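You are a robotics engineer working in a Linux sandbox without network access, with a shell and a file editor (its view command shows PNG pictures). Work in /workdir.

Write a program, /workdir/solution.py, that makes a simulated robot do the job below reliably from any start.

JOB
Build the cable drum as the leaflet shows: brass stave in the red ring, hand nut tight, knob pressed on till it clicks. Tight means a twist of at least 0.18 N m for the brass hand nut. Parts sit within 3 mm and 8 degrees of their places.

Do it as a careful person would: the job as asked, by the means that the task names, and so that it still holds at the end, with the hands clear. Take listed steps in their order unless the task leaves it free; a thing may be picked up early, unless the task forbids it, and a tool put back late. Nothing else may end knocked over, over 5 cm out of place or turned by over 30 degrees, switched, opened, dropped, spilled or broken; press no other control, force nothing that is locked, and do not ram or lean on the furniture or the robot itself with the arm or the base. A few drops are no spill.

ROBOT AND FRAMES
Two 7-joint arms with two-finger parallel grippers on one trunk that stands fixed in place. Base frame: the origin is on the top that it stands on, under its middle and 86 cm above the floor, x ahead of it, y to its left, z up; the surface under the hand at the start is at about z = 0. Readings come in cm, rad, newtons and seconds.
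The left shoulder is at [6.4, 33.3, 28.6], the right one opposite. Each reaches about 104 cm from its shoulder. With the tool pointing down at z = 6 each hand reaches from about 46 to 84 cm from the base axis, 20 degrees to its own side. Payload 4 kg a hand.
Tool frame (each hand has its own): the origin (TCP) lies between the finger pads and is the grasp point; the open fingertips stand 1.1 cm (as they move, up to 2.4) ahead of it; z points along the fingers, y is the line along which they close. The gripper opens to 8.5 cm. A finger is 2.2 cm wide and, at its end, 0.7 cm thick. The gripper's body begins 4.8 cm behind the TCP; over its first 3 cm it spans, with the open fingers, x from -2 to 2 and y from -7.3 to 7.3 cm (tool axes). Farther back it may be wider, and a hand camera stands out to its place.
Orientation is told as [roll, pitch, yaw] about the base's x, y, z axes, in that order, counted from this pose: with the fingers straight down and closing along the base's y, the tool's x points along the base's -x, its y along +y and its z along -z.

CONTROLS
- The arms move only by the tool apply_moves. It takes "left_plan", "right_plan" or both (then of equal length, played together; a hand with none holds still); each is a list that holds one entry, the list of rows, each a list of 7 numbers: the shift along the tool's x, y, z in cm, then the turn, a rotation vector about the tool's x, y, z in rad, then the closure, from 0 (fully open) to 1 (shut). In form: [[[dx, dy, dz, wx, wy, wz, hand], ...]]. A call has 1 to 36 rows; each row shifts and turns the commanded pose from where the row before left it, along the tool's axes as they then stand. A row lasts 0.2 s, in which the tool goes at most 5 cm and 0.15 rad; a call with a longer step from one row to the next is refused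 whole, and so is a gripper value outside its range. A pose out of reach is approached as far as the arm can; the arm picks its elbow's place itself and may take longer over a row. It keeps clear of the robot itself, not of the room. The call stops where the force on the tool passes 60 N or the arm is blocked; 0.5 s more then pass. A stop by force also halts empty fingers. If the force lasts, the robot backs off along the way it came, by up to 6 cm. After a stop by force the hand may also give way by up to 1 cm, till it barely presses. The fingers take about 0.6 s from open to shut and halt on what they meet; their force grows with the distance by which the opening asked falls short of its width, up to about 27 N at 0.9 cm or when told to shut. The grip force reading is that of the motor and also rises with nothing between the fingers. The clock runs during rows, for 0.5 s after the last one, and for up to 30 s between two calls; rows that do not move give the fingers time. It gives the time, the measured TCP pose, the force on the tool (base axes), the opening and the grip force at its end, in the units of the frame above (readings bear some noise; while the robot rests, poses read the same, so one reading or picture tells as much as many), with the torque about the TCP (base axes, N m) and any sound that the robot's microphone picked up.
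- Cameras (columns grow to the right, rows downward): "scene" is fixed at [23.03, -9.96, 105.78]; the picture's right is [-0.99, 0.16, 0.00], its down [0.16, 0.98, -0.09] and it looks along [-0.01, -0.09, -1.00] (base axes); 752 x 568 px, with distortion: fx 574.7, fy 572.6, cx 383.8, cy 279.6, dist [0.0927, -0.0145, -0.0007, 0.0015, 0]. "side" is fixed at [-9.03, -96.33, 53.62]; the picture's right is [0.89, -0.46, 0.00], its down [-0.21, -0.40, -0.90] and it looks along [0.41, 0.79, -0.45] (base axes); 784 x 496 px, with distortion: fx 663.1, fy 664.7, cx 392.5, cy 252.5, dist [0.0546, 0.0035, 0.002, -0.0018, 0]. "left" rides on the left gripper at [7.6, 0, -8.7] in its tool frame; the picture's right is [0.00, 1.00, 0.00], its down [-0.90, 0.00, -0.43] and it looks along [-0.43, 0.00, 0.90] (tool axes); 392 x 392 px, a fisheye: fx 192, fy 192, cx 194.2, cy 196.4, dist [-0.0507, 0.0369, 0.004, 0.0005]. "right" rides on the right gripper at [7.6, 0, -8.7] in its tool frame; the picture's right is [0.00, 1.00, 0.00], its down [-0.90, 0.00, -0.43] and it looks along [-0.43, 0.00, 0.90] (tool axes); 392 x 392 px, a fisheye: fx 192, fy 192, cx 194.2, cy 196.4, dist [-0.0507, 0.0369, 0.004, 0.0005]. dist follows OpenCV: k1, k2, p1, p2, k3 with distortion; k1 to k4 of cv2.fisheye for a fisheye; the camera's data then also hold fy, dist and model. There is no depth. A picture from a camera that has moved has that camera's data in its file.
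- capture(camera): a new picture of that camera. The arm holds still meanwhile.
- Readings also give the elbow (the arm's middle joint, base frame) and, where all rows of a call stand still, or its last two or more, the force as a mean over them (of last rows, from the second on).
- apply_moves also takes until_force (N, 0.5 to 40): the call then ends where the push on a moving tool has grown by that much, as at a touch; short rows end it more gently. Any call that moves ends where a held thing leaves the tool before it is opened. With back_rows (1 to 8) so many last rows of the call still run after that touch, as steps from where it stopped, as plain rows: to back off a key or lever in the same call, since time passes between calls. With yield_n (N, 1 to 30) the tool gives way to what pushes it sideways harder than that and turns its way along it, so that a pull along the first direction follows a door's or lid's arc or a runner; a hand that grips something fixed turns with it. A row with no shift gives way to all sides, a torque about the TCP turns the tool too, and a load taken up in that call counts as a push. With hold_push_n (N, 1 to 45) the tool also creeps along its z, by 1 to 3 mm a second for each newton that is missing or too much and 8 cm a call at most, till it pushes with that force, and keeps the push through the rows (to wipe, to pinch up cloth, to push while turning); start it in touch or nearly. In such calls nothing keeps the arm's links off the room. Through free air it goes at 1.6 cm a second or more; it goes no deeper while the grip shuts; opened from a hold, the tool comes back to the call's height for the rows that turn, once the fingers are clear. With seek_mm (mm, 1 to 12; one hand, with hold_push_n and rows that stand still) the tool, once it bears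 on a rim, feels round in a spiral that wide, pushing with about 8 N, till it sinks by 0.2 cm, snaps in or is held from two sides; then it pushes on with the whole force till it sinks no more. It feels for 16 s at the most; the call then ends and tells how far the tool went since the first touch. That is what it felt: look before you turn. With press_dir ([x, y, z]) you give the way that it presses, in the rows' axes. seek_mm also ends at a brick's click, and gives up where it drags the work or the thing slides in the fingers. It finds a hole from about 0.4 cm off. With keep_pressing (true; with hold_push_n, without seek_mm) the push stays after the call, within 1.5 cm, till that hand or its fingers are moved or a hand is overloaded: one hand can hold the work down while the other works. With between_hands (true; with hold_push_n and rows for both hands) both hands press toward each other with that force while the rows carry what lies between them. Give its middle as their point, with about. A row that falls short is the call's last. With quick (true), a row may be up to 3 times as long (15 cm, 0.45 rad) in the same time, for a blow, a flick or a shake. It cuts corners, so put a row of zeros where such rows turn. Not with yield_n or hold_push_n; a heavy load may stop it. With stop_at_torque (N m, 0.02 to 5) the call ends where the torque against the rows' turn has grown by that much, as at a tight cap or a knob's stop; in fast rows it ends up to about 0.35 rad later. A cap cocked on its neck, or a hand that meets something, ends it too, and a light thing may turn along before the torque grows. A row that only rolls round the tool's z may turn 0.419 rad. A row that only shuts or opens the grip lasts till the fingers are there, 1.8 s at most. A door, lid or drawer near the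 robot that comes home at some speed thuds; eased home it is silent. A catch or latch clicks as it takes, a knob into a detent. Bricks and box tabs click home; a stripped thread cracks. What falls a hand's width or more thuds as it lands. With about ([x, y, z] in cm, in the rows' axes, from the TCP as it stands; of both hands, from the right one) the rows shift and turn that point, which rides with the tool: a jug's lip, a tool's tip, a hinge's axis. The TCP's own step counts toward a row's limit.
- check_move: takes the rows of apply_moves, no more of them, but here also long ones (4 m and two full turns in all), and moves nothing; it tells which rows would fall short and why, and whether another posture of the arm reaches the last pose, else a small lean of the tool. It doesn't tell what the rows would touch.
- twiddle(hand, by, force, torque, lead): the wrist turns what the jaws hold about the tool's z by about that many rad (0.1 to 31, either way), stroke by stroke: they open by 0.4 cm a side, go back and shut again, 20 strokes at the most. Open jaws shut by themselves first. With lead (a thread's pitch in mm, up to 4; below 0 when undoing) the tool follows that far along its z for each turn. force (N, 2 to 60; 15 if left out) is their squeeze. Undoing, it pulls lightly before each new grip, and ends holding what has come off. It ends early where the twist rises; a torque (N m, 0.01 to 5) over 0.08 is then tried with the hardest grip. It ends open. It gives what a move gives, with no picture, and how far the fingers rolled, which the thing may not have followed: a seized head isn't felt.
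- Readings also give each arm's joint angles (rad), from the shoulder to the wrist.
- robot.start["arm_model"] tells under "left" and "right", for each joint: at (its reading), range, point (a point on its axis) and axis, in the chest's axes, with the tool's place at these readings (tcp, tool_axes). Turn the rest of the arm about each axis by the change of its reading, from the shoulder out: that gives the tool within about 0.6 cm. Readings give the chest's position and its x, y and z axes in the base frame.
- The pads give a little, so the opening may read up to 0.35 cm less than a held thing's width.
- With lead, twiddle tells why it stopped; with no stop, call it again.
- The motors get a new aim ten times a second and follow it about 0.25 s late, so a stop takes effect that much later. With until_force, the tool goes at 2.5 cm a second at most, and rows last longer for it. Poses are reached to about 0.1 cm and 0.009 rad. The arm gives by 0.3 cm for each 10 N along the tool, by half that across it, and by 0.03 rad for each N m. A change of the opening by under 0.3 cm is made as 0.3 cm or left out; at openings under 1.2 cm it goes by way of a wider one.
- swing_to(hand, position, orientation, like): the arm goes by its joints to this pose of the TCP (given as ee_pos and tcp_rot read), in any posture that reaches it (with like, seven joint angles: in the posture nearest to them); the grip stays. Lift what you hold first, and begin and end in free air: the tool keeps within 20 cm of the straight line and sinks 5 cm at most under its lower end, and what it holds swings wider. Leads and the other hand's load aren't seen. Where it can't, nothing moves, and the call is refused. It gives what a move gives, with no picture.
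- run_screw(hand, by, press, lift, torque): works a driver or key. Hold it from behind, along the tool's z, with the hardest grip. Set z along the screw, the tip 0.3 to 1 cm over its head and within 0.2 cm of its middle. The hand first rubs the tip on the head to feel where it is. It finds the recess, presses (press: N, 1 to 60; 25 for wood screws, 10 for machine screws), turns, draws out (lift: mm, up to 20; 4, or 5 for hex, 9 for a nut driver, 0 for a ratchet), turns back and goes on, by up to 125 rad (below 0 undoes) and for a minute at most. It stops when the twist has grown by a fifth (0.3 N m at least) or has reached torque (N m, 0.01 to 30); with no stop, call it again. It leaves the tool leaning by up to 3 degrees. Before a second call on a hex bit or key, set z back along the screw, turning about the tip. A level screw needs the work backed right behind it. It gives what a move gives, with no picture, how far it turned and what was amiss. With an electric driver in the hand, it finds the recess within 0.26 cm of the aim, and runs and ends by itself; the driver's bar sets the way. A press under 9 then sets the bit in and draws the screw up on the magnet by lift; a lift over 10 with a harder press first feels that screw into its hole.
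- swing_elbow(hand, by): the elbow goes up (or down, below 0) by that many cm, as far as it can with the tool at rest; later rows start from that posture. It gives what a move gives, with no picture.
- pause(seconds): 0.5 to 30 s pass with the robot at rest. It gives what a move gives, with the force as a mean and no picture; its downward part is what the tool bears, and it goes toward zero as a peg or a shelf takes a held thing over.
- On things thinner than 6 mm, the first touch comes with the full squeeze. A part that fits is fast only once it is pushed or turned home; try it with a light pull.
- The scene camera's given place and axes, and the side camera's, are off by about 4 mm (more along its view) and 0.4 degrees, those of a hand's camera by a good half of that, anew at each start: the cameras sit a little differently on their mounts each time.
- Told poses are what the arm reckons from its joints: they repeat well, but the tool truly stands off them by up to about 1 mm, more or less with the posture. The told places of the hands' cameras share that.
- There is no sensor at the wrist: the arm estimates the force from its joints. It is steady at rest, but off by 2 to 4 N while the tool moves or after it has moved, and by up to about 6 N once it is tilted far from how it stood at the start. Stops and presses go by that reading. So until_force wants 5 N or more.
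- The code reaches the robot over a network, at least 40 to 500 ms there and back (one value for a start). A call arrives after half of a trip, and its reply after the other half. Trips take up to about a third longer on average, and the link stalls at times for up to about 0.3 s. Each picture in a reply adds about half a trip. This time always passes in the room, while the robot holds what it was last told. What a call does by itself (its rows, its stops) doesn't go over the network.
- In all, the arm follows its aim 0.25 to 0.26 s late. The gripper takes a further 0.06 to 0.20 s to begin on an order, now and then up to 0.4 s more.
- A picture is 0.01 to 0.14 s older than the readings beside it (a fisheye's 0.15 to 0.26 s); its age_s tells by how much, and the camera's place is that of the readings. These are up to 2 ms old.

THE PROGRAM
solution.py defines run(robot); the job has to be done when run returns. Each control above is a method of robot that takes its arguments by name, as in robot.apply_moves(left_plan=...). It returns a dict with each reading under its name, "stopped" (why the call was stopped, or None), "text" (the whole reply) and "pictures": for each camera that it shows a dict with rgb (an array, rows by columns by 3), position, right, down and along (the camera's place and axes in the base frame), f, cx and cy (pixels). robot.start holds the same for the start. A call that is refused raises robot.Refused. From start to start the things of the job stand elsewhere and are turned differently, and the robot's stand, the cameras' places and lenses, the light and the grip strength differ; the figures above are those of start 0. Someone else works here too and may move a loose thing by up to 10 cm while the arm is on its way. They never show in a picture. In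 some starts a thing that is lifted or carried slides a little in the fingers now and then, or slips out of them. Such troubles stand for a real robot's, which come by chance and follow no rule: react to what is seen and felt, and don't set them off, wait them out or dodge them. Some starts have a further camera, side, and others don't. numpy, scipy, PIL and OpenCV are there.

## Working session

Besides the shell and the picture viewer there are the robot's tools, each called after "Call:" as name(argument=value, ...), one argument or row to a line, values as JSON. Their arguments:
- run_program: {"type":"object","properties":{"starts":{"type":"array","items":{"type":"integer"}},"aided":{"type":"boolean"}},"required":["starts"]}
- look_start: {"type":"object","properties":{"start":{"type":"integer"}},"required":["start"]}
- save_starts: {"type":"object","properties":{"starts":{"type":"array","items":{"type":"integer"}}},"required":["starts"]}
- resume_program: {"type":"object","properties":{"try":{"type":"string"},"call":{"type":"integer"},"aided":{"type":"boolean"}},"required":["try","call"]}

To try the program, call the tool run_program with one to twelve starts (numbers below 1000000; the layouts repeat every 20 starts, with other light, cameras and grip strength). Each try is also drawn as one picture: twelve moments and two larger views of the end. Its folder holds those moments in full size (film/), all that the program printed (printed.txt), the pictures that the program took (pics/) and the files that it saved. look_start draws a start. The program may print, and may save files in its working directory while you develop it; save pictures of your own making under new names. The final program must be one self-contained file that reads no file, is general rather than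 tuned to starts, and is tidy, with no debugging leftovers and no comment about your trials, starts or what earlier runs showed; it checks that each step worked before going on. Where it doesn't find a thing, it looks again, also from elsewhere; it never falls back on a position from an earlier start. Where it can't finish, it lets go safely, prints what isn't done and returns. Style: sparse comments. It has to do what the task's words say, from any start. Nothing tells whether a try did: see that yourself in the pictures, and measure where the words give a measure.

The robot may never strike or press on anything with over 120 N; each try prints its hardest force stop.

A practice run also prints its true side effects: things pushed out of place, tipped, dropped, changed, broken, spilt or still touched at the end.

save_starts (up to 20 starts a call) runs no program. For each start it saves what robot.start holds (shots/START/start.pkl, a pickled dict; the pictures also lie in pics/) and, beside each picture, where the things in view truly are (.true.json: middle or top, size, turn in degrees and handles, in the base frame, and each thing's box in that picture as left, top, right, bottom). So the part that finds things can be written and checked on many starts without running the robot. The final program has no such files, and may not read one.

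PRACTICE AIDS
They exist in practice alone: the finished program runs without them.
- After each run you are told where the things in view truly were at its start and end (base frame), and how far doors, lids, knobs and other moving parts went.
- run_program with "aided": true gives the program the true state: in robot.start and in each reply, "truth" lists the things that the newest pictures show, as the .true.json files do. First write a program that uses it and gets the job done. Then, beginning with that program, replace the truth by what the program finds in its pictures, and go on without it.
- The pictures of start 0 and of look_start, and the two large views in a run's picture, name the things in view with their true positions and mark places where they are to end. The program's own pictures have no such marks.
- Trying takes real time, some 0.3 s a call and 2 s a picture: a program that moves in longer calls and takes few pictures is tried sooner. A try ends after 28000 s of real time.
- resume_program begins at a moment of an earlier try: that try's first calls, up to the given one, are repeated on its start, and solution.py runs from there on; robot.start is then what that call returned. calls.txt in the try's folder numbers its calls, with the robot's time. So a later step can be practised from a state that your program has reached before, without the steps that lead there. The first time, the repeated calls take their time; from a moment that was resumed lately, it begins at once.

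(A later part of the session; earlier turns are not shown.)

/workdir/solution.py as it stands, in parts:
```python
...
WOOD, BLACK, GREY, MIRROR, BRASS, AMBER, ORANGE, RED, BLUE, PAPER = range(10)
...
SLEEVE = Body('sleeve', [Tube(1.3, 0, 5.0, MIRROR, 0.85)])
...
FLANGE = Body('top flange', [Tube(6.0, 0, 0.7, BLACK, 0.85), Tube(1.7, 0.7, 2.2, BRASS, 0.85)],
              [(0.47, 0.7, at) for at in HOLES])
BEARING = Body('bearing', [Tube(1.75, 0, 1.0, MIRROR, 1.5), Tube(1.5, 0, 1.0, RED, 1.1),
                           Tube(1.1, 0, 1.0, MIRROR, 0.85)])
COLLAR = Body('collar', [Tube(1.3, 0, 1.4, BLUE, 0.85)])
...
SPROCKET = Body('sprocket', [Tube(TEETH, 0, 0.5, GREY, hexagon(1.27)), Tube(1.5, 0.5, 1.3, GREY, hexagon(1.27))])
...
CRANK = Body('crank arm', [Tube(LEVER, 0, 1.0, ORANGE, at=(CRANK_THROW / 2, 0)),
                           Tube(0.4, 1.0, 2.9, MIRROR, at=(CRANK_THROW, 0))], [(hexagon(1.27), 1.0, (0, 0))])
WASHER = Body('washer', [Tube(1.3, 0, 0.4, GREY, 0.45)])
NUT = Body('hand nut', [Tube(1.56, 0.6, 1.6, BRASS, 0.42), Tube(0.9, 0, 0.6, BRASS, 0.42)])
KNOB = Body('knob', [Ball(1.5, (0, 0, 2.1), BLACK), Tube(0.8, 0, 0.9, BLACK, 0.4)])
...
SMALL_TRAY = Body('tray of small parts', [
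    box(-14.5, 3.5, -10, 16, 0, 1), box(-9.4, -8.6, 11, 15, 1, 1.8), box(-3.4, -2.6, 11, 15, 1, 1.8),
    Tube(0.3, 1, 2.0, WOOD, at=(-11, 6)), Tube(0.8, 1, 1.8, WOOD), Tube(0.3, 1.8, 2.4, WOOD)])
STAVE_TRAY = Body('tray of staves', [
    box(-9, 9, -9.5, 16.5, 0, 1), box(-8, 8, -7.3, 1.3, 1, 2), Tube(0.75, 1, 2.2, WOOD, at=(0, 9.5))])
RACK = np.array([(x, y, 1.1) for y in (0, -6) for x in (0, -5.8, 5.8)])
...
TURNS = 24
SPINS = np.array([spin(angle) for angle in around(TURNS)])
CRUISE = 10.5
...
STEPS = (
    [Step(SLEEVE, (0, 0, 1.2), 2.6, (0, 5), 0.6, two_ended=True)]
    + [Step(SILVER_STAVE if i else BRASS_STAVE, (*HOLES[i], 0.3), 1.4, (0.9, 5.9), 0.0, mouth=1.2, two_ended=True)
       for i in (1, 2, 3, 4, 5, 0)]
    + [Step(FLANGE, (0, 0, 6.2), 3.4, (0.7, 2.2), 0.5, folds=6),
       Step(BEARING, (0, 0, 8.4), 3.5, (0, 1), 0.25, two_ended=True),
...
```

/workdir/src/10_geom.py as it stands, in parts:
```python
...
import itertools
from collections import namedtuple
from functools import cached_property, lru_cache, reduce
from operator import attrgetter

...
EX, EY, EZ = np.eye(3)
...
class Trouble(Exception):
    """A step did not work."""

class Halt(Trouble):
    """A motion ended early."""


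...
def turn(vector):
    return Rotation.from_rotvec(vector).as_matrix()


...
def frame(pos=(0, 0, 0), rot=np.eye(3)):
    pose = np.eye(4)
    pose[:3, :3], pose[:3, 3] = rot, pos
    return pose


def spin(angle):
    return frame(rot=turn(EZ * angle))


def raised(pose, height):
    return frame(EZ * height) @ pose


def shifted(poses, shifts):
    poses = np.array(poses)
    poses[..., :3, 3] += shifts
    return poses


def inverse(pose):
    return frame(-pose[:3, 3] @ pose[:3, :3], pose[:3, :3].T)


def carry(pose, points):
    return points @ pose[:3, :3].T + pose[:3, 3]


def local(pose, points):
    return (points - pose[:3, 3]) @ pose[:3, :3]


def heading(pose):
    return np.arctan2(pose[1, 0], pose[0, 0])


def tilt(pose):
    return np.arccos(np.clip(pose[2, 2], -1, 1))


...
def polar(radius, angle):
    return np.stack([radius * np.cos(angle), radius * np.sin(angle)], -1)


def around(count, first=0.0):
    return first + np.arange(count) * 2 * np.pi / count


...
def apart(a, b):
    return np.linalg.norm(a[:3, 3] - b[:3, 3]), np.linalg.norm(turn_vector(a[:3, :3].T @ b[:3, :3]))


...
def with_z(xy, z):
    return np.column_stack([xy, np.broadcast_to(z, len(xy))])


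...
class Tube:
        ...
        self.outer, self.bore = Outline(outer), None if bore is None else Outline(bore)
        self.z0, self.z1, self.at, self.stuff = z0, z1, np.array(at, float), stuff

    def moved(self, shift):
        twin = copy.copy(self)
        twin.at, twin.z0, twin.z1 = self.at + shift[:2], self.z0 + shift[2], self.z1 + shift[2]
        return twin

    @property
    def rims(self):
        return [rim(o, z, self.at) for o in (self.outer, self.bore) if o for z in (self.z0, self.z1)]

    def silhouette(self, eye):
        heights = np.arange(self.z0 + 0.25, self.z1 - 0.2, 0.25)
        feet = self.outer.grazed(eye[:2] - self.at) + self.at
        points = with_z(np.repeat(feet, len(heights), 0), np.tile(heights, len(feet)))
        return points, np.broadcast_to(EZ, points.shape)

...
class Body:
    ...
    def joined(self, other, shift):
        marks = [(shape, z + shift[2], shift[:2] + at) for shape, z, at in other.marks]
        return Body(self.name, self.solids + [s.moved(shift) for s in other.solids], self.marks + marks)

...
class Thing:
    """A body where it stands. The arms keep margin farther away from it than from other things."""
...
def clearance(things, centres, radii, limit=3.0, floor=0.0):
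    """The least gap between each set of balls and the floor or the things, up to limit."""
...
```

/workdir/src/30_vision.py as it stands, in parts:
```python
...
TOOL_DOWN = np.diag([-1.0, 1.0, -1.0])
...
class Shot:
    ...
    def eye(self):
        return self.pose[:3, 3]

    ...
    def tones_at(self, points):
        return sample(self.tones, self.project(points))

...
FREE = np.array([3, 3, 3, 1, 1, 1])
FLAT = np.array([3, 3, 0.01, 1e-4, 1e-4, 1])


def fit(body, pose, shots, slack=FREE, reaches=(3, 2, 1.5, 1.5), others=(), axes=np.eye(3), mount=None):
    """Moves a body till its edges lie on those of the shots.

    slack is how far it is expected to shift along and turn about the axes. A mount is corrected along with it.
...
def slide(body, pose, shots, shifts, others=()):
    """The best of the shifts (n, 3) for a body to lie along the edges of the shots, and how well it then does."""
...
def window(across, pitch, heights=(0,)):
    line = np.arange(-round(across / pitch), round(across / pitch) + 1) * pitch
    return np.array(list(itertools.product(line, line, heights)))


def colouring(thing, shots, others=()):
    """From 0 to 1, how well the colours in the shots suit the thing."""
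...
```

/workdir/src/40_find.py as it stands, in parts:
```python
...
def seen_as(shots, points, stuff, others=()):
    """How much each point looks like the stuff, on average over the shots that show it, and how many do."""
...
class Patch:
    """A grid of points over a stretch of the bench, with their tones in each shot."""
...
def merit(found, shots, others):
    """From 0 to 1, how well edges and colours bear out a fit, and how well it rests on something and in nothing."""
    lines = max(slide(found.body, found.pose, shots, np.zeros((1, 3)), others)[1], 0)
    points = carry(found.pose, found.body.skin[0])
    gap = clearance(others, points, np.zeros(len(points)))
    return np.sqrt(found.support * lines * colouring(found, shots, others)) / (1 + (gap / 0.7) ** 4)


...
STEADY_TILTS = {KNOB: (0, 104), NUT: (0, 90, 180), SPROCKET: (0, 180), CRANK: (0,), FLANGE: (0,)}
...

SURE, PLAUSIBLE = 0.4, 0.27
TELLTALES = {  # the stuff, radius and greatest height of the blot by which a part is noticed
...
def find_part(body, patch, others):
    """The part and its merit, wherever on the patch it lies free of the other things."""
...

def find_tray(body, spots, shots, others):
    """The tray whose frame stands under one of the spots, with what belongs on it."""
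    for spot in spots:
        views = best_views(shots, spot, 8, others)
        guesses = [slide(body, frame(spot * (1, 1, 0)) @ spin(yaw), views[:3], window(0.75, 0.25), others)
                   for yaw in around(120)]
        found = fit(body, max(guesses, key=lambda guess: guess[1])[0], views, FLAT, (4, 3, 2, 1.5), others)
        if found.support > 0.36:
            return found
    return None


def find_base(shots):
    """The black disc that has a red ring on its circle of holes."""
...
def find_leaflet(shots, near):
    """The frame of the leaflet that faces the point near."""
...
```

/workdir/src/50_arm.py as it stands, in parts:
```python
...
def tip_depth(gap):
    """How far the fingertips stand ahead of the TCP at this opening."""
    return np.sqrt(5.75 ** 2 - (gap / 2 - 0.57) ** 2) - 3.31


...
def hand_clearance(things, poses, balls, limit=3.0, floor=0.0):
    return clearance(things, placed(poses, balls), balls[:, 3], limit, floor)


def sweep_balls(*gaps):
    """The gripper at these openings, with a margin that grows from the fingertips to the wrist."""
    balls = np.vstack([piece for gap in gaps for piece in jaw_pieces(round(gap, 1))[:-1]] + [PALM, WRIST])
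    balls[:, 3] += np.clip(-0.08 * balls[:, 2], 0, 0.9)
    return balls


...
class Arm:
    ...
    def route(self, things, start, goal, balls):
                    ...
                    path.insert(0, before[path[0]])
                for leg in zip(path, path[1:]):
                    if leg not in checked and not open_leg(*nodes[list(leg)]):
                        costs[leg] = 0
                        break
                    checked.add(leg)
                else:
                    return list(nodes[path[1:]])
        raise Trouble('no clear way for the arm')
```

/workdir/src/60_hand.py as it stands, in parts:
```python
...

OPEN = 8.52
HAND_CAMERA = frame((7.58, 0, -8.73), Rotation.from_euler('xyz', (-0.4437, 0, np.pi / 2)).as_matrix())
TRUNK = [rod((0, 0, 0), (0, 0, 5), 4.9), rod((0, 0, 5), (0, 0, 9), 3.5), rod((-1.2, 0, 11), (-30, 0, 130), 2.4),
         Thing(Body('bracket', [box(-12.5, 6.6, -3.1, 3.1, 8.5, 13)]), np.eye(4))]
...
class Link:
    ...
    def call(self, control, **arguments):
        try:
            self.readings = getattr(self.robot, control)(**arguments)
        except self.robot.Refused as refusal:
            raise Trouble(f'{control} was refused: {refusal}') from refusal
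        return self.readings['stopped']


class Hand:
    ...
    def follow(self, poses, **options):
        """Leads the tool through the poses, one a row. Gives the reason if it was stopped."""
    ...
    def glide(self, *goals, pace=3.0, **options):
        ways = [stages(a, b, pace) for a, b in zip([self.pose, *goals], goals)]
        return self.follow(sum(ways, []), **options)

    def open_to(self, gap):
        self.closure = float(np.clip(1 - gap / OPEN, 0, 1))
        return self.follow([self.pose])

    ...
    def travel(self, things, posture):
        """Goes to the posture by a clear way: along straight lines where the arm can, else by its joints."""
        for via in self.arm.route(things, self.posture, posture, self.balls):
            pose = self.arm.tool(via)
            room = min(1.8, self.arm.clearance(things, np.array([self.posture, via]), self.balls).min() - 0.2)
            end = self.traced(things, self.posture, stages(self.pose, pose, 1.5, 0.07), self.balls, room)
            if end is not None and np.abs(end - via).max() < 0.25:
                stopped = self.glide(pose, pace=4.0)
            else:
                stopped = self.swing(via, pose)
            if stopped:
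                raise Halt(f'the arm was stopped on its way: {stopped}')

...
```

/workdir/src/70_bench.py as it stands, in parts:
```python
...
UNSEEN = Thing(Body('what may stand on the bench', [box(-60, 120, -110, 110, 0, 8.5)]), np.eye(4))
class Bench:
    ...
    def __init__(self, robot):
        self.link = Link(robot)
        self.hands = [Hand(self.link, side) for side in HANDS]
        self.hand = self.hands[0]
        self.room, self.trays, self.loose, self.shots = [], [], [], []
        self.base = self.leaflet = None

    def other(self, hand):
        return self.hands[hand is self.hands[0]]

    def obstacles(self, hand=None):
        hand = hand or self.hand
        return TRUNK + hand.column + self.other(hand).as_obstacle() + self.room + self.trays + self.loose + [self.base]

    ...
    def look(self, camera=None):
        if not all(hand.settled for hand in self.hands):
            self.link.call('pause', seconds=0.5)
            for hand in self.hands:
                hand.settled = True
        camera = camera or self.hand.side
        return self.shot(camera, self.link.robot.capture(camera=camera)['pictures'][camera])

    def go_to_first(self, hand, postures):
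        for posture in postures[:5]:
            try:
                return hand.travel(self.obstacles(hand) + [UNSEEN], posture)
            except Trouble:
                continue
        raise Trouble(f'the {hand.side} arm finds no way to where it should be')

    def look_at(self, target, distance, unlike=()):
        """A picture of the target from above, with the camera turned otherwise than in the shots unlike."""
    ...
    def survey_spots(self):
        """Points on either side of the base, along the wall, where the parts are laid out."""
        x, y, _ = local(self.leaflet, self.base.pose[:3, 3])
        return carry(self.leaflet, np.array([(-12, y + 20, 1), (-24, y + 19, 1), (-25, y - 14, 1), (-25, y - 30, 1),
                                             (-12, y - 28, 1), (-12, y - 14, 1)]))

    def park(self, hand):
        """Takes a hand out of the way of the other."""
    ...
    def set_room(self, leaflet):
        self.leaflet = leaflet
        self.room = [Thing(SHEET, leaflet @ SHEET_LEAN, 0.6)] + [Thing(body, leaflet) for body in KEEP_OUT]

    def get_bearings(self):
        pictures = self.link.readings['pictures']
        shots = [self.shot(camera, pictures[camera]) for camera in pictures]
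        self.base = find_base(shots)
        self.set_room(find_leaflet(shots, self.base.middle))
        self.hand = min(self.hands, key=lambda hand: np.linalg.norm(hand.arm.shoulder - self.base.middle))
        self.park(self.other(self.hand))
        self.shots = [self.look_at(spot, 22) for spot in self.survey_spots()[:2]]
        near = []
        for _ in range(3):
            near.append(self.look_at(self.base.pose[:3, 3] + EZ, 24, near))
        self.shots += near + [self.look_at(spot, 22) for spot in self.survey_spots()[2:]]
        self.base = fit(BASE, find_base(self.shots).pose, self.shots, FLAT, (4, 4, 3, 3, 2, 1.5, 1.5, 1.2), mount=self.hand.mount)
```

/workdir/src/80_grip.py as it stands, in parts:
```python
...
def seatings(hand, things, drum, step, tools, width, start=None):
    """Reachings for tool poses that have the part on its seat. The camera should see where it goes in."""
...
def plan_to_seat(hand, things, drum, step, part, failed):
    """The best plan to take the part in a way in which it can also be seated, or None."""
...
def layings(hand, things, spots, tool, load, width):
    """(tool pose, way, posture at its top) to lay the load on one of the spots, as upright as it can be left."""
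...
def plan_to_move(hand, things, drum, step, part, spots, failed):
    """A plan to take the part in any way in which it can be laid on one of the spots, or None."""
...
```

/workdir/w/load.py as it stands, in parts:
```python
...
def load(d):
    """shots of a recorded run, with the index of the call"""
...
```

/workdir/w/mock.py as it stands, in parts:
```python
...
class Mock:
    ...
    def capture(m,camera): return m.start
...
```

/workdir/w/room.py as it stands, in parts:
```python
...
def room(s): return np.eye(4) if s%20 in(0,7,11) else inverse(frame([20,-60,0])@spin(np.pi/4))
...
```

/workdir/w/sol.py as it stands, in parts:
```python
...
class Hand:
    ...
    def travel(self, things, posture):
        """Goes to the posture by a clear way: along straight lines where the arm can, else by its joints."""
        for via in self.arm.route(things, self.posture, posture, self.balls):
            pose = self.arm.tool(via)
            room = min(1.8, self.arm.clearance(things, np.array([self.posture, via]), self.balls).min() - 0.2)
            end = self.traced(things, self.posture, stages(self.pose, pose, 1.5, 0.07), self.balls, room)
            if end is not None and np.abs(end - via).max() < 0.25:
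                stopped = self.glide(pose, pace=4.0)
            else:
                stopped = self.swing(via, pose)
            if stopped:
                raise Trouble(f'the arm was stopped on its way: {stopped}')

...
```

```bash
cd /workdir && python3 - <<'E'
p='src/70_bench.py'; s=open(p).read()
s=s.replace('''                return hand.travel(self.obstacles(hand) + [UNSEEN], posture)
            except Trouble:
                continue
''','''                return hand.travel(self.obstacles(hand) + [UNSEEN], posture)
            except Halt:
                raise
            except Trouble:
                continue
''')
a=s.index('    def get_bearings(self):')
s=s[:a]+'''    def looks_at(self, target, count):
        shots = []
        for _ in range(count):
            shots.append(self.look_at(target, 23, shots))
        return shots

    def get_bearings(self):
        """Finds the drum and the leaflet in the fixed cameras, and chooses the hand that is nearer to them."""
        pictures, shots = self.link.readings['pictures'], []
        for _ in range(3):
            shots += [self.shot(camera, pictures[camera]) for camera in pictures]
            self.base = find_base(shots)
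            leaflet = self.base and find_leaflet(shots, self.base.middle)
            if leaflet is not None:
                break
            for hand in self.hands:
                hand.glide(shifted(hand.pose, 4 * EZ + 7 * EY * np.sign(hand.arm.shoulder[1])), until_force=8)
            pictures = {camera: self.link.robot.capture(camera=camera)['pictures'][camera] for camera in pictures}
        else:
            raise Trouble('the drum shaft and the leaflet are not in sight')
        self.set_room(leaflet)
        self.hand = min(self.hands, key=lambda hand: np.linalg.norm(hand.arm.shoulder - self.base.middle))
        self.park(self.other(self.hand))

    def calibrate(self, shots):
        """Corrects the hand camera's mount, and the drum's place, from looks at the drum from several sides."""
        self.base = fit(self.base.body, self.base.pose, shots, FLAT, (4, 4, 3, 3, 2, 1.5, 1.5, 1.2), mount=self.hand.mount)

    def survey(self):
        spots = self.survey_spots()
        shots = [self.look_at(spot, 22, self.shots[i:i + 1]) for i, spot in enumerate(spots[:2])]
        shots += self.looks_at(self.base.pose[:3, 3] + EZ, 3)
        self.shots = shots + [self.look_at(spot, 22, self.shots[i:i + 1]) for i, spot in enumerate(spots[2:], 5)]

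    def patch(self, shots):
        y = local(self.leaflet, self.base.pose[:3, 3])[1]
        return Patch(shots, self.leaflet, (-42, 2), (y - 48, y + 38))

    def fixtures(self):
        return TRUNK + self.hands[0].column + self.hands[1].column + self.room[:1] + [self.base]

    def known(self, but=None):
        return [thing for thing in self.fixtures() + self.trays + self.loose if thing is not but]

    def find_trays(self):
        """The two trays, with the staves and the washer on them."""
        for _ in range(3):
            self.survey()
            self.base = find_base(self.shots) or self.base
            self.calibrate(self.shots)
            patch, self.trays, self.loose = self.patch(self.shots), [], []
            for full, tray, stuff, slots in ((FULL_RACK, STAVE_TRAY, AMBER, RACK),
                                             (FULL_POST, SMALL_TRAY, STEEL, [(WASHER, 1.8 * EZ)])):
                found = find_tray(full, patch.spots(stuff, 1.25, 3, self.known())[0][:8], self.shots, self.known())
                if found:
                    self.trays.append(Thing(tray, found.pose))
                    self.loose += [Thing(body, found.pose @ frame(offset)) for body, offset in slots]
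            if len(self.trays) == 2:
                return patch
        raise Trouble('the trays are not in sight')

    def take_stock(self):
        self.get_bearings()
        patch, doubtful = self.find_trays(), []
        for body in (FLANGE, CRANK, COLLAR, BEARING, NUT, SPROCKET, KNOB, SLEEVE):
            found, worth = find_part(body, patch, self.known())
            if worth > PLAUSIBLE:
                self.loose.append(found)
            else:
                doubtful.append((body, (found or self.base).middle))
        for body, near in doubtful:
            self.loose.append(self.search(body, near))

    def search(self, body, near):
        """Looks for a part: near a point, then around it, then all over the bench."""
        near, shots = near * (1, 1, 0) + EZ, []
        for spots in ([near] * 2, near + with_z(polar(11, around(4)), 0), self.survey_spots(), self.survey_spots()):
            for spot in spots:
                with suppress(Unreachable):
                    shots.append(self.look_at(spot, 23, [s for s in shots if np.linalg.norm((s.eye - spot)[:2]) < 12]))
            found, worth = find_part(body, self.patch(shots), self.known())
            if found and worth < SURE and len(shots) > 2:
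                shots += self.looks_at(found.middle, 2)
                found, worth = find_part(body, self.patch(shots), self.known())
            if worth > (PLAUSIBLE if len(shots) > 2 else PLAUSIBLE + 0.05):
                return found
        raise Trouble(f'the {body.name} is not in sight')

    def free_spots(self, body):
        """Places on the bare bench near the drum with room for the body and the hand, the best first."""
        spots = self.base.pose[:3, 3] + with_z(np.vstack([polar(r, around(30)) for r in (12, 15, 18, 22, 26)]), 0)
        things = self.known() + self.room
        gaps = clearance(things, spots[:, None] + EZ * np.array([[0.5], [11], [22]]), np.array([body.reach, 5, 8]), 4, -99)
        bare = seen_as(self.shots, spots[:, None] + with_z(polar(body.reach + 1, around(8)), 0), WOOD)[0].mean(1)
        reach = np.abs(np.linalg.norm((spots - self.worker.arm.shoulder)[:, :2], axis=1) - 45)
        worth = np.where(gaps > 1, gaps + 5 * np.minimum(bare, 0.6) - 0.3 * np.maximum(reach - 12, 0), -99)
        chosen = []
        for i in np.argsort(-worth):
            if worth[i] > 2 and all(np.linalg.norm(spots[i] - spot) > 5 for spot in chosen):
                chosen.append(spots[i])
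        return chosen[:5]

    def sight_part(self, part, shots):
        """The loose part, corrected by close shots. Raises Trouble if they do not show it there."""
        others = self.known(but=part)
        pose, _ = slide(part.body, part.pose, shots[-1:], window(0.75, 0.15), others)
        steady = np.abs(np.radians(STEADY_TILTS.get(part.body, (0, 90, 180))) - tilt(pose)).min() < 0.003
        found = fit(part.body, pose, shots[-1:] if steady else shots, FLAT if steady else LEANING, others=others)
        if merit(found, shots[-1:], others) < DOUBTFUL:
            raise Trouble(f'the {part.body.name} is not where it was')
        return found

    def sight_drum(self, shot, others=(), slack=FLAT):
        """Corrects the drum's place. If it has been moved, looks for it again."""
        body, others = self.base.body, list(others) + self.loose
        found = fit(body, self.base.pose, [shot], slack, others=others)
        if found.support < 0.45:
            guesses = [slide(body, self.base.pose @ spin(a), [shot], window(2, 0.2), others) for a in (-0.2, -0.1, 0, 0.1, 0.2)]
            moved = fit(body, max(guesses, key=lambda guess: guess[1])[0], [shot], FLAT, (4, 3, 2, 1.5), others)
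            found = moved if moved.support > found.support + 0.1 else found
        if found.support < 0.25:
            raise Trouble('the drum is not where it was')
        self.base = found

    def sight_load(self, shot):
        """Corrects how the hand holds its load, which may have slid between the fingers."""
        hand, body = self.hand, self.hand.load.body
        tool, others = hand.pose, [self.base]
        held = tool @ hand.load.pose
        axes = np.column_stack([np.cross(tool[:3, 1], held[:3, 2]), tool[:3, 1], held[:3, 2]])
        firm = fit(body, held, [shot], FIRMLY_HELD, others=others, axes=axes)
        shifts = window(1.2, 0.15)[:, (0, 2, 1)] @ tool[:3, :3].T
        guesses = [slide(body, tool @ frame(rot=turn(EY * a)) @ hand.load.pose, [shot], shifts, others)
                   for a in np.linspace(-0.4, 0.4, 9)]
        fits = [fit(body, pose, [shot], LOOSELY_HELD, others=others, axes=axes)
                for pose in [held] + [pose for pose, _ in sorted(guesses, key=lambda guess: -guess[1])[:2]]]
        slid = max(fits, key=lambda found: found.support)
        found = slid if slid.support > firm.support + 0.1 else firm
        hand.load = Thing(body, inverse(tool) @ found.pose)
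        return found


'''
s=s.replace('''        self.hand = self.hands[0]
''','''        self.hand = self.worker = self.hands[0]
''')
s=s.replace("        self.hand = min(self.hands, key=lambda hand: np.linalg.norm(hand.arm.shoulder - self.base.middle))\n","        self.hand = self.worker = min(self.hands, key=lambda hand: np.linalg.norm(hand.arm.shoulder - self.base.middle))\n")
s=s.replace("raise Trouble(f'the {hand.side} arm finds no way to where it should be')","raise Unreachable(f'the {hand.side} arm finds no way to where it should be')")
s=s.replace("""            except Halt:
                raise
            except Trouble:
                continue
""","""            except Unreachable:
                continue
""")
open(p,'w').write(s)
p='src/10_geom.py'; s=open(p).read()
s=s.replace('''class Halt(Trouble):
    """A motion ended early."""
''','''class Unreachable(Trouble):
    """The arm cannot get there."""
''')
s=s.replace("from collections import namedtuple\n","from collections import namedtuple\nfrom contextlib import suppress\n")
open(p,'w').write(s)
p='src/60_hand.py'; s=open(p).read()
s=s.replace("raise Halt(f'the arm","raise Trouble(f'the arm").replace("raise Trouble(f'{control} was refused","raise Unreachable(f'{control} was refused")
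s=s.replace('''    def open_to(self, gap):''','''    def ease(self, *goals, pace=1.0):
        """Glides to the goals, and raises Trouble at a touch."""
        stopped = self.glide(*goals, pace=pace, until_force=TOUCH)
        if stopped:
            raise Trouble(f'the hand was stopped: {stopped}')

    @property
    def holds(self):
        return self.load is not None and self.gap > 0.45

    def open_to(self, gap):''')
s=s.replace("OPEN = 8.52\n","OPEN, TOUCH = 8.52, 8\n")
open(p,'w').write(s)
p='src/50_arm.py'; s=open(p).read()
s=s.replace("raise Trouble('no clear way","raise Unreachable('no clear way")
open(p,'w').write(s)
p='src/30_vision.py'; s=open(p).read()
s=s.replace("FLAT = np.array([3, 3, 0.01, 1e-4, 1e-4, 1])\n","""FLAT = np.array([3, 3, 0.01, 1e-4, 1e-4, 1])
UNTURNED = np.array([3, 3, 0.01, 1e-4, 1e-4, 1e-3])
LEANING = np.array([1, 1, 0.05, 0.03, 0.03, 0.05])
FIRMLY_HELD = np.array([0.3, 0.3, 0.02, 0.005, 0.02, 0.1])
LOOSELY_HELD = np.array([1, 0.3, 1, 0.01, 0.5, 0.1])
""")
open(p,'w').write(s)
p='src/40_find.py'; s=open(p).read()
s=s.replace("SURE, PLAUSIBLE = 0.4, 0.27","SURE, PLAUSIBLE, DOUBTFUL = 0.4, 0.27, 0.2")
s=s.replace('''def find_tray(''','''def hexagon_agrees(pose, shot):
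    """Whether the corners of the sprocket's hole point as the pose says, and not a tooth further on."""
    angles = around(72)
    corners, face = (carry(pose, with_z(polar(radius, angles), SPROCKET.height)) for radius in (0.69, 1.05))
    return np.linalg.norm(shot.tones_at(corners) - shot.tones_at(face), axis=1) @ np.cos(6 * angles) < 0


def find_tray(''')
open(p,'w').write(s)
E
cat > src/90_job.py <<'E'
# ---------------------------------------------------------------- the job

ATTEMPTS = 6
SIDEWAYS = [frame((x, y, 0)) for x, y in ((0, 0), (0, 0), (0.12, 0), (-0.12, 0), (0, 0.12), (0, -0.12))]
TWISTS = {body: [spin(angle) for angle in np.radians(degrees)] for body, degrees in (
    (FLANGE, (0, 0, 1.5, -1.5, 3, -3)), (SPROCKET, (0, 0, 4, -4, 30, 26, 34)), (CRANK, (0, 0, 3, -3, 6, -6)))}
NUT_TORQUE, LEAD, STROKE = 0.3, 0.125, 3.6


class Job(Bench):
    def __init__(self, robot):
        super().__init__(robot)
        self.failed, self.lost, self.retreat = [], None, None

    def switch_to(self, hand):
        if hand is not self.hand:
            self.park(self.hand)
            self.hand = hand
            if hand is not self.worker:
                with suppress(Unreachable):
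                    self.calibrate(self.looks_at(self.base.pose[:3, 3] + EZ, 3))

    def around_part(self, part, hand=None):
        """What a hand has to keep clear of in taking the part. An idle hand counts on the other making way."""
        hand = hand or self.hand
        things = self.obstacles() if hand is self.hand else self.known() + self.room[1:]
        return [thing for thing in things if thing is not part]

    def take(self, part, plan):
        """Takes a loose part as planned and lifts it."""
        hand, grip = self.hand, plan.grip
        tool, shots = grip.poses[plan.turn], []
        hand.open_to(grip.opening)
        self.go_to_first(hand, [plan.posture])
        self.loose.remove(part)
        part, self.retreat = Thing(part.body, plan.pose), plan.way
        self.lost = part
        for stage in (5, 2):
            if shots:
                hand.ease(shifted(part.pose @ tool, plan.way[stage]))
            shots.append(self.look())
            part = self.sight_part(part, shots)
            if apart(part.pose @ tool, plan.pose @ tool)[0] > 0.5 or apart(part.pose, plan.pose)[1] > 0.2:
                self.loose.insert(0, part)
                self.lost = None
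                raise Trouble(f'the {part.body.name} has shifted')
        goal = part.pose @ tool
        if part.body is SPROCKET and not hexagon_agrees(part.pose, shots[-1]):
            part = Thing(SPROCKET, part.pose @ spin(np.pi / 6))
        self.failed.append(goal)
        hand.ease(shifted(goal, plan.way[1]))
        hand.glide(goal, pace=0.5, until_force=TOUCH)
        if apart(hand.pose, goal)[0] > 0.45:
            raise Trouble(f'the fingers do not get round the {part.body.name}')
        hand.open_to(0)
        if not -0.35 < hand.gap - grip.width < 0.25:
            hand.open_to(grip.opening)
            raise Trouble(f'the fingers did not close well on the {part.body.name}')
        held = inverse(hand.pose) @ part.pose
        held[1, 3] = (inverse(goal) @ part.pose)[1, 3]
        hand.load, self.lost = Thing(part.body, held), None
        self.back_off()
        self.failed.pop()

    def back_off(self):
        """Leaves by the way that the hand came down."""
        hand, way, self.retreat = self.hand, self.retreat, None
        if way is not None:
            start = hand.pose
            top = way[5] * max(min(1, (max(CRUISE + 2.4, way[5, 2]) + 12 - start[2, 3]) / way[5, 2]), 0.2)
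            stopped = hand.glide(shifted(start, way[1]), shifted(start, top), pace=1.5)
            if stopped:
                raise Trouble(f'the hand was stopped on its way up: {stopped}')

    def let_go(self):
        """Opens a little and leaves. Gives the part as it was left."""
        hand = self.hand
        part = self.lost = Thing(hand.load.body, hand.pose @ hand.load.pose)
        hand.load = None
        hand.open_to(hand.gap + 0.9)
        self.back_off()
        return part

    def lay_down(self):
        hand = self.hand
        spots = self.free_spots(hand.load.body)
        for tool, way, posture in layings(hand, self.obstacles(), spots, hand.pose, hand.load, hand.gap):
            with suppress(Unreachable):
                self.go_to_first(hand, [posture])
                self.retreat = way
                hand.glide(shifted(tool, way[1]), raised(tool, -0.5), pace=0.5, until_force=TOUCH)
                return self.let_go()
        raise Trouble(f'there is no place to lay the {hand.load.body.name} down')

    def make_room(self, part):
        """Moves the part, or else one of its neighbours, to a free place."""
        gaps = {other: other.distance(carry(part.pose, part.body.hull)).min() for other in self.loose}
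        for thing in [part] + sorted((other for other in gaps if other is not part and gaps[other] < 6), key=gaps.get)[:3]:
            step, spots = next(step for step in STEPS if step.body is thing.body), self.free_spots(thing.body)
            for hand in (self.worker, self.other(self.worker)):
                plan = plan_to_move(hand, self.around_part(thing, hand), self.base, step, thing, spots, self.failed)
                if plan and hand is not self.hand:
                    self.switch_to(hand)
                    plan = plan_to_move(hand, self.around_part(thing), self.base, step, thing, spots, self.failed)
                if plan:
                    self.take(thing, plan)
                    return self.lay_down()
        raise Trouble(f'neither hand can take the {part.body.name}')

    def fetch(self, step):
        """Takes the step's part. Where that needs room first, makes room and leaves the hand empty."""
        self.switch_to(self.worker)
        parts, plans = [part for part in self.loose if part.body is step.body], []
        for part in parts:
            plan = plan_to_seat(self.hand, self.around_part(part), self.base, step, part, self.failed)
            if plan:
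                plans.append((plan, part))
            if plan and (plan.cost < 3 or tilt(part.pose) > 0.1):
                return self.take(part, plan)
        if plans:
            return self.take(*min(plans, key=lambda pair: pair[0].cost)[::-1])
        return self.make_room(parts[0])

    def hover_over(self, step):
        """Brings the load above its seat. Gives the seat, turned as the hand can best reach it."""
        hand = self.hand
        for _ in range(3):
            seats = step.seat @ SPINS[::TURNS // step.folds]
            before = self.base.pose @ inverse(hand.load.pose)
            for early in (step.early, max(step.early, 0.5 * step.catch), step.catch):
                tools = raised(self.base.pose, early) @ seats @ inverse(hand.load.pose)
                options = seatings(hand, self.obstacles(), self.base, step, tools, hand.gap)
                if options:
                    break
            else:
                raise Unreachable(f'the {step.body.name} cannot be seated as it is held')
            self.go_to_first(hand, [options[0][2]])
            shot = self.look()
            self.sight_drum(shot, [self.sight_load(shot)], UNTURNED if step.body is FLANGE else FLAT)
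            distance, angle = apart(before, self.base.pose @ inverse(hand.load.pose))
            if distance < 0.5 and angle < 0.1:
                break
        return seats[options[0][1]]

    def seat(self, step):
        """Lowers the load onto its guide and down to its seat, aiming anew where it is blocked."""
        hand, seat, height = self.hand, self.hover_over(step), step.mouth

        def tool_at(rise, nudge=np.eye(4)):
            return raised(self.base.pose @ nudge @ seat @ inverse(hand.load.pose), rise)

        self.retreat = np.outer((0, 0.1, 0, 0, 0, 1), EZ * step.hover)
        twists, sideways = iter(TWISTS.get(step.body, ())[1:]), iter(SIDEWAYS[1:])
        nudge = np.eye(4)
        while nudge is not None:
            hand.ease(tool_at(height + 0.7))
            shot = self.look()
            self.sight_drum(shot, [self.sight_load(shot)], UNTURNED if step.body is FLANGE else FLAT)
            hand.glide(tool_at(height + 0.3, nudge), pace=0.2, until_force=TOUCH)
            hand.glide(tool_at(-0.5, nudge), pace=0.5, until_force=TOUCH - 1)
            if not hand.holds:
                raise Trouble(f'the {step.body.name} slipped')
            height = (hand.pose @ hand.load.pose)[2, 3] - seat[2, 3]
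            if height < step.catch:
                return self.let_go()
            nudge = next(twists if step.body in TWISTS and height < step.catch + 0.9 else sideways, None)
        raise Trouble(f'the {step.body.name} does not go on')

    def on_its_seat(self, step):
        """Looks whether the part sits where it should. If it is stuck higher on its guide, it counts as loose again."""
        shots = [self.look()]
        for _ in range(2):
            seat = self.base.pose @ step.seat
            yaw = heading(inverse(seat) @ self.lost.pose)
            self.sight_drum(shots[-1], [Thing(step.body, seat @ spin(yaw))])
            seat = self.base.pose @ step.seat @ spin(yaw)
            rises = np.outer(np.arange(0, step.mouth + 0.1, 0.1), EZ)
            pose, _ = slide(step.body, seat, shots, rises, [self.base])
            found = max((fit(step.body, guess, shots, ON_A_GUIDE, others=[self.base]) for guess in (seat, pose)),
                        key=lambda found: found.support)
            there = np.sqrt(found.support * colouring(found, shots, [self.base])) > PLAUSIBLE
            if there and abs(found.pose[2, 3] - seat[2, 3]) < 0.3 + step.early * (step.body in (NUT, KNOB)):
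                self.lost = None
                self.base = Thing(self.base.body.joined(step.body, step.seat[:3, 3]), self.base.pose)
                return True
            if len(shots) == 1:
                shots += self.looks_at(seat[:3, 3], 2)
        if there:
            self.lost = None
            self.loose.insert(0, found)
        return False

    def recover(self):
        """Gets the hand clear after a mishap, empty if it can."""
        hand = self.hand
        if hand.load and not hand.holds:
            self.lost, hand.load = Thing(hand.load.body, hand.pose @ hand.load.pose), None
        self.back_off()
        if hand.load:
            self.lay_down()

    def install(self, step):
        self.failed, reason = [], 'it does not stay on its seat'
        for _ in range(ATTEMPTS):
            try:
                self.fetch(step)
                if self.hand.load:
                    self.seat(step)
            except Trouble as trouble:
                reason = str(trouble)
                self.recover()
            if self.lost:
                over_seat = np.linalg.norm((inverse(self.base.pose @ step.seat) @ self.lost.pose)[:2, 3]) < 1.5
                if over_seat and self.lost.body is step.body and self.on_its_seat(step):
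                    return
            if self.lost:
                self.loose.insert(0, self.search(self.lost.body, self.lost.middle))
                self.lost = None
        raise Trouble(reason)

    def upright_over(self, point, gap, turns):
        """Goes above a point of the drum with the fingers straight down, free to roll by the turns."""
        hand, things = self.hand, self.obstacles()
        goals = frame(point) @ SPINS @ frame(EZ * tip_depth(gap), TOOL_DOWN)
        rolled = [goals @ spin(angle) for angle in turns]
        clear = np.min([hand_clearance(things[:-1], poses, sweep_balls(gap + 1)) for poses in rolled], 0) > 0.5
        options = hand.options(things, shifted(goals, 4 * EZ), 10.0 * ~clear, sweep_balls(gap + 1), 0.5)
        sign = np.sign(hand.arm.axes[6] @ hand.arm.home_tool[:3, 2])
        options = sorted(options, key=lambda option: option[0] + 2 * abs(option[2][6] + sign * np.mean(turns)) * (len(turns) > 1))
        self.go_to_first(hand, [posture for _, _, posture in options])

    def tighten(self, step):
        hand = self.hand
        hand.open_to(step.width + 1.2)
        self.upright_over(carry(self.base.pose @ step.seat, EZ * 1.3), step.width, np.linspace(0, STROKE, 7))
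        self.sight_drum(self.look())
        start = hand.pose[:3, :3]
        height = step.early
        for _ in range(16):
            level = frame(carry(self.base.pose @ step.seat, EZ * (height + 0.4 + tip_depth(step.width))), start)
            hand.ease(level)
            hand.open_to(0)
            stopped = hand.roll(STROKE, 0.3, hold_push_n=12, stop_at_torque=NUT_TORQUE)
            hand.open_to(step.width + 1.2)
            if stopped:
                break
            hand.roll(-STROKE, 0.4)
            height = max(height - STROKE * LEAD / 2 / np.pi, 0)
        hand.glide(raised(hand.pose, 4))
        self.look()

    def press_on(self, step):
        hand = self.hand
        hand.open_to(0)
        top = carry(self.base.pose @ step.seat, EZ * (KNOB.height + step.early))
        self.upright_over(top, 0.0, [0.0])
        self.sight_drum(self.look())
        top = carry(self.base.pose @ step.seat, EZ * KNOB.height)
        hand.glide(frame(top + EZ * tip_depth(0), hand.pose[:3, :3]), pace=0.5, until_force=TOUCH - 2)
        for force in (15, 25, 35, 45):
            hand.follow([hand.pose] * 6, hold_push_n=force)
            if self.link.readings.get('heard'):
                break
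        hand.glide(raised(hand.pose, 4))
        self.look()


def run(robot):
    job, undone = Job(robot), list(STEPS)
    try:
        job.take_stock()
        for step in STEPS:
            job.install(step)
            if step.body is NUT:
                job.tighten(step)
            if step.body is KNOB:
                job.press_on(step)
            undone.remove(step)
    except Trouble as trouble:
        print(f'Stopped: {trouble}. Not done: ' + ', '.join(step.body.name for step in undone) + '.')
E
python3 - <<'E'
p='/workdir/src/60_hand.py'; s=open(p).read()
s=s.replace('''    @property
    def holds(self):''','''    def roll(self, angle, pace, **options):
        """Turns the tool about its own axis."""
        count = int(np.ceil(abs(angle) / pace))
        rows, self.settled = [[0, 0, 0, 0, 0, angle / count, self.closure]] * count, False
        return self.link.call('apply_moves', **{f'{self.side}_plan': [rows]}, **options)

    @property
    def holds(self):''')
open(p,'w').write(s)
p='/workdir/src/30_vision.py'; s=open(p).read()
s=s.replace("FIRMLY_HELD =","ON_A_GUIDE = np.array([0.01, 0.01, 1, 0.01, 0.01, 0.1])\nFIRMLY_HELD =")
open(p,'w').write(s)
E
python3 - <<'E'
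import pickle,glob
st,log=pickle.load(open(glob.glob('/workdir/runs/009*/rec.pkl')[0],'rb'))
o=[o for n,kw,o in log if isinstance(o,dict) and o.get('truth')][-1]
for t in o['truth'][:4]: print(t)
print([ (n,len(o.get('truth') or [])) for n,kw,o in log[60:70]])
E
ls runs/009*; cat runs/009*/calls.txt | head -5
```

```text
{'name': 'flanged drum shaft', 'centre': [31.6, -15.7, 7.4], 'size': [13.0, 13.0, 14.7], 'yaw': 35.0, 'tilt': 0, 'foot_top_z': [0.0, 14.7]}
{'name': 'brass stave', 'centre': [34.1, -19.1, 3.7], 'size': [1.4, 1.4, 6.8], 'yaw': -69.0, 'tilt': 0, 'foot_top_z': [0.3, 7.1]}
{'name': 'silver stave', 'centre': [35.8, -15.3, 3.7], 'size': [1.4, 1.4, 6.8], 'yaw': -85.0, 'tilt': 0, 'foot_top_z': [0.3, 7.1]}
{'name': 'silver stave', 'centre': [33.4, -11.9, 3.7], 'size': [1.4, 1.4, 6.8], 'yaw': -84.0, 'tilt': 0, 'foot_top_z': [0.3, 7.1]}
[('apply_moves', 16), ('apply_moves', 16), ('apply_moves', 16), ('apply_moves', 16), ('swing_to', 16), ('apply_moves', 16), ('pause', 16), ('capture', 16), ('apply_moves', 16), ('pause', 16)]
calls.txt
film
film.png
marks.pkl
pics
printed.txt
rec.pkl
solution.py
1 5.0 s swing_to
2 7.4 s swing_to
3 10.7 s apply_moves
4 13.6 s swing_to
5 14.8 s pause
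```

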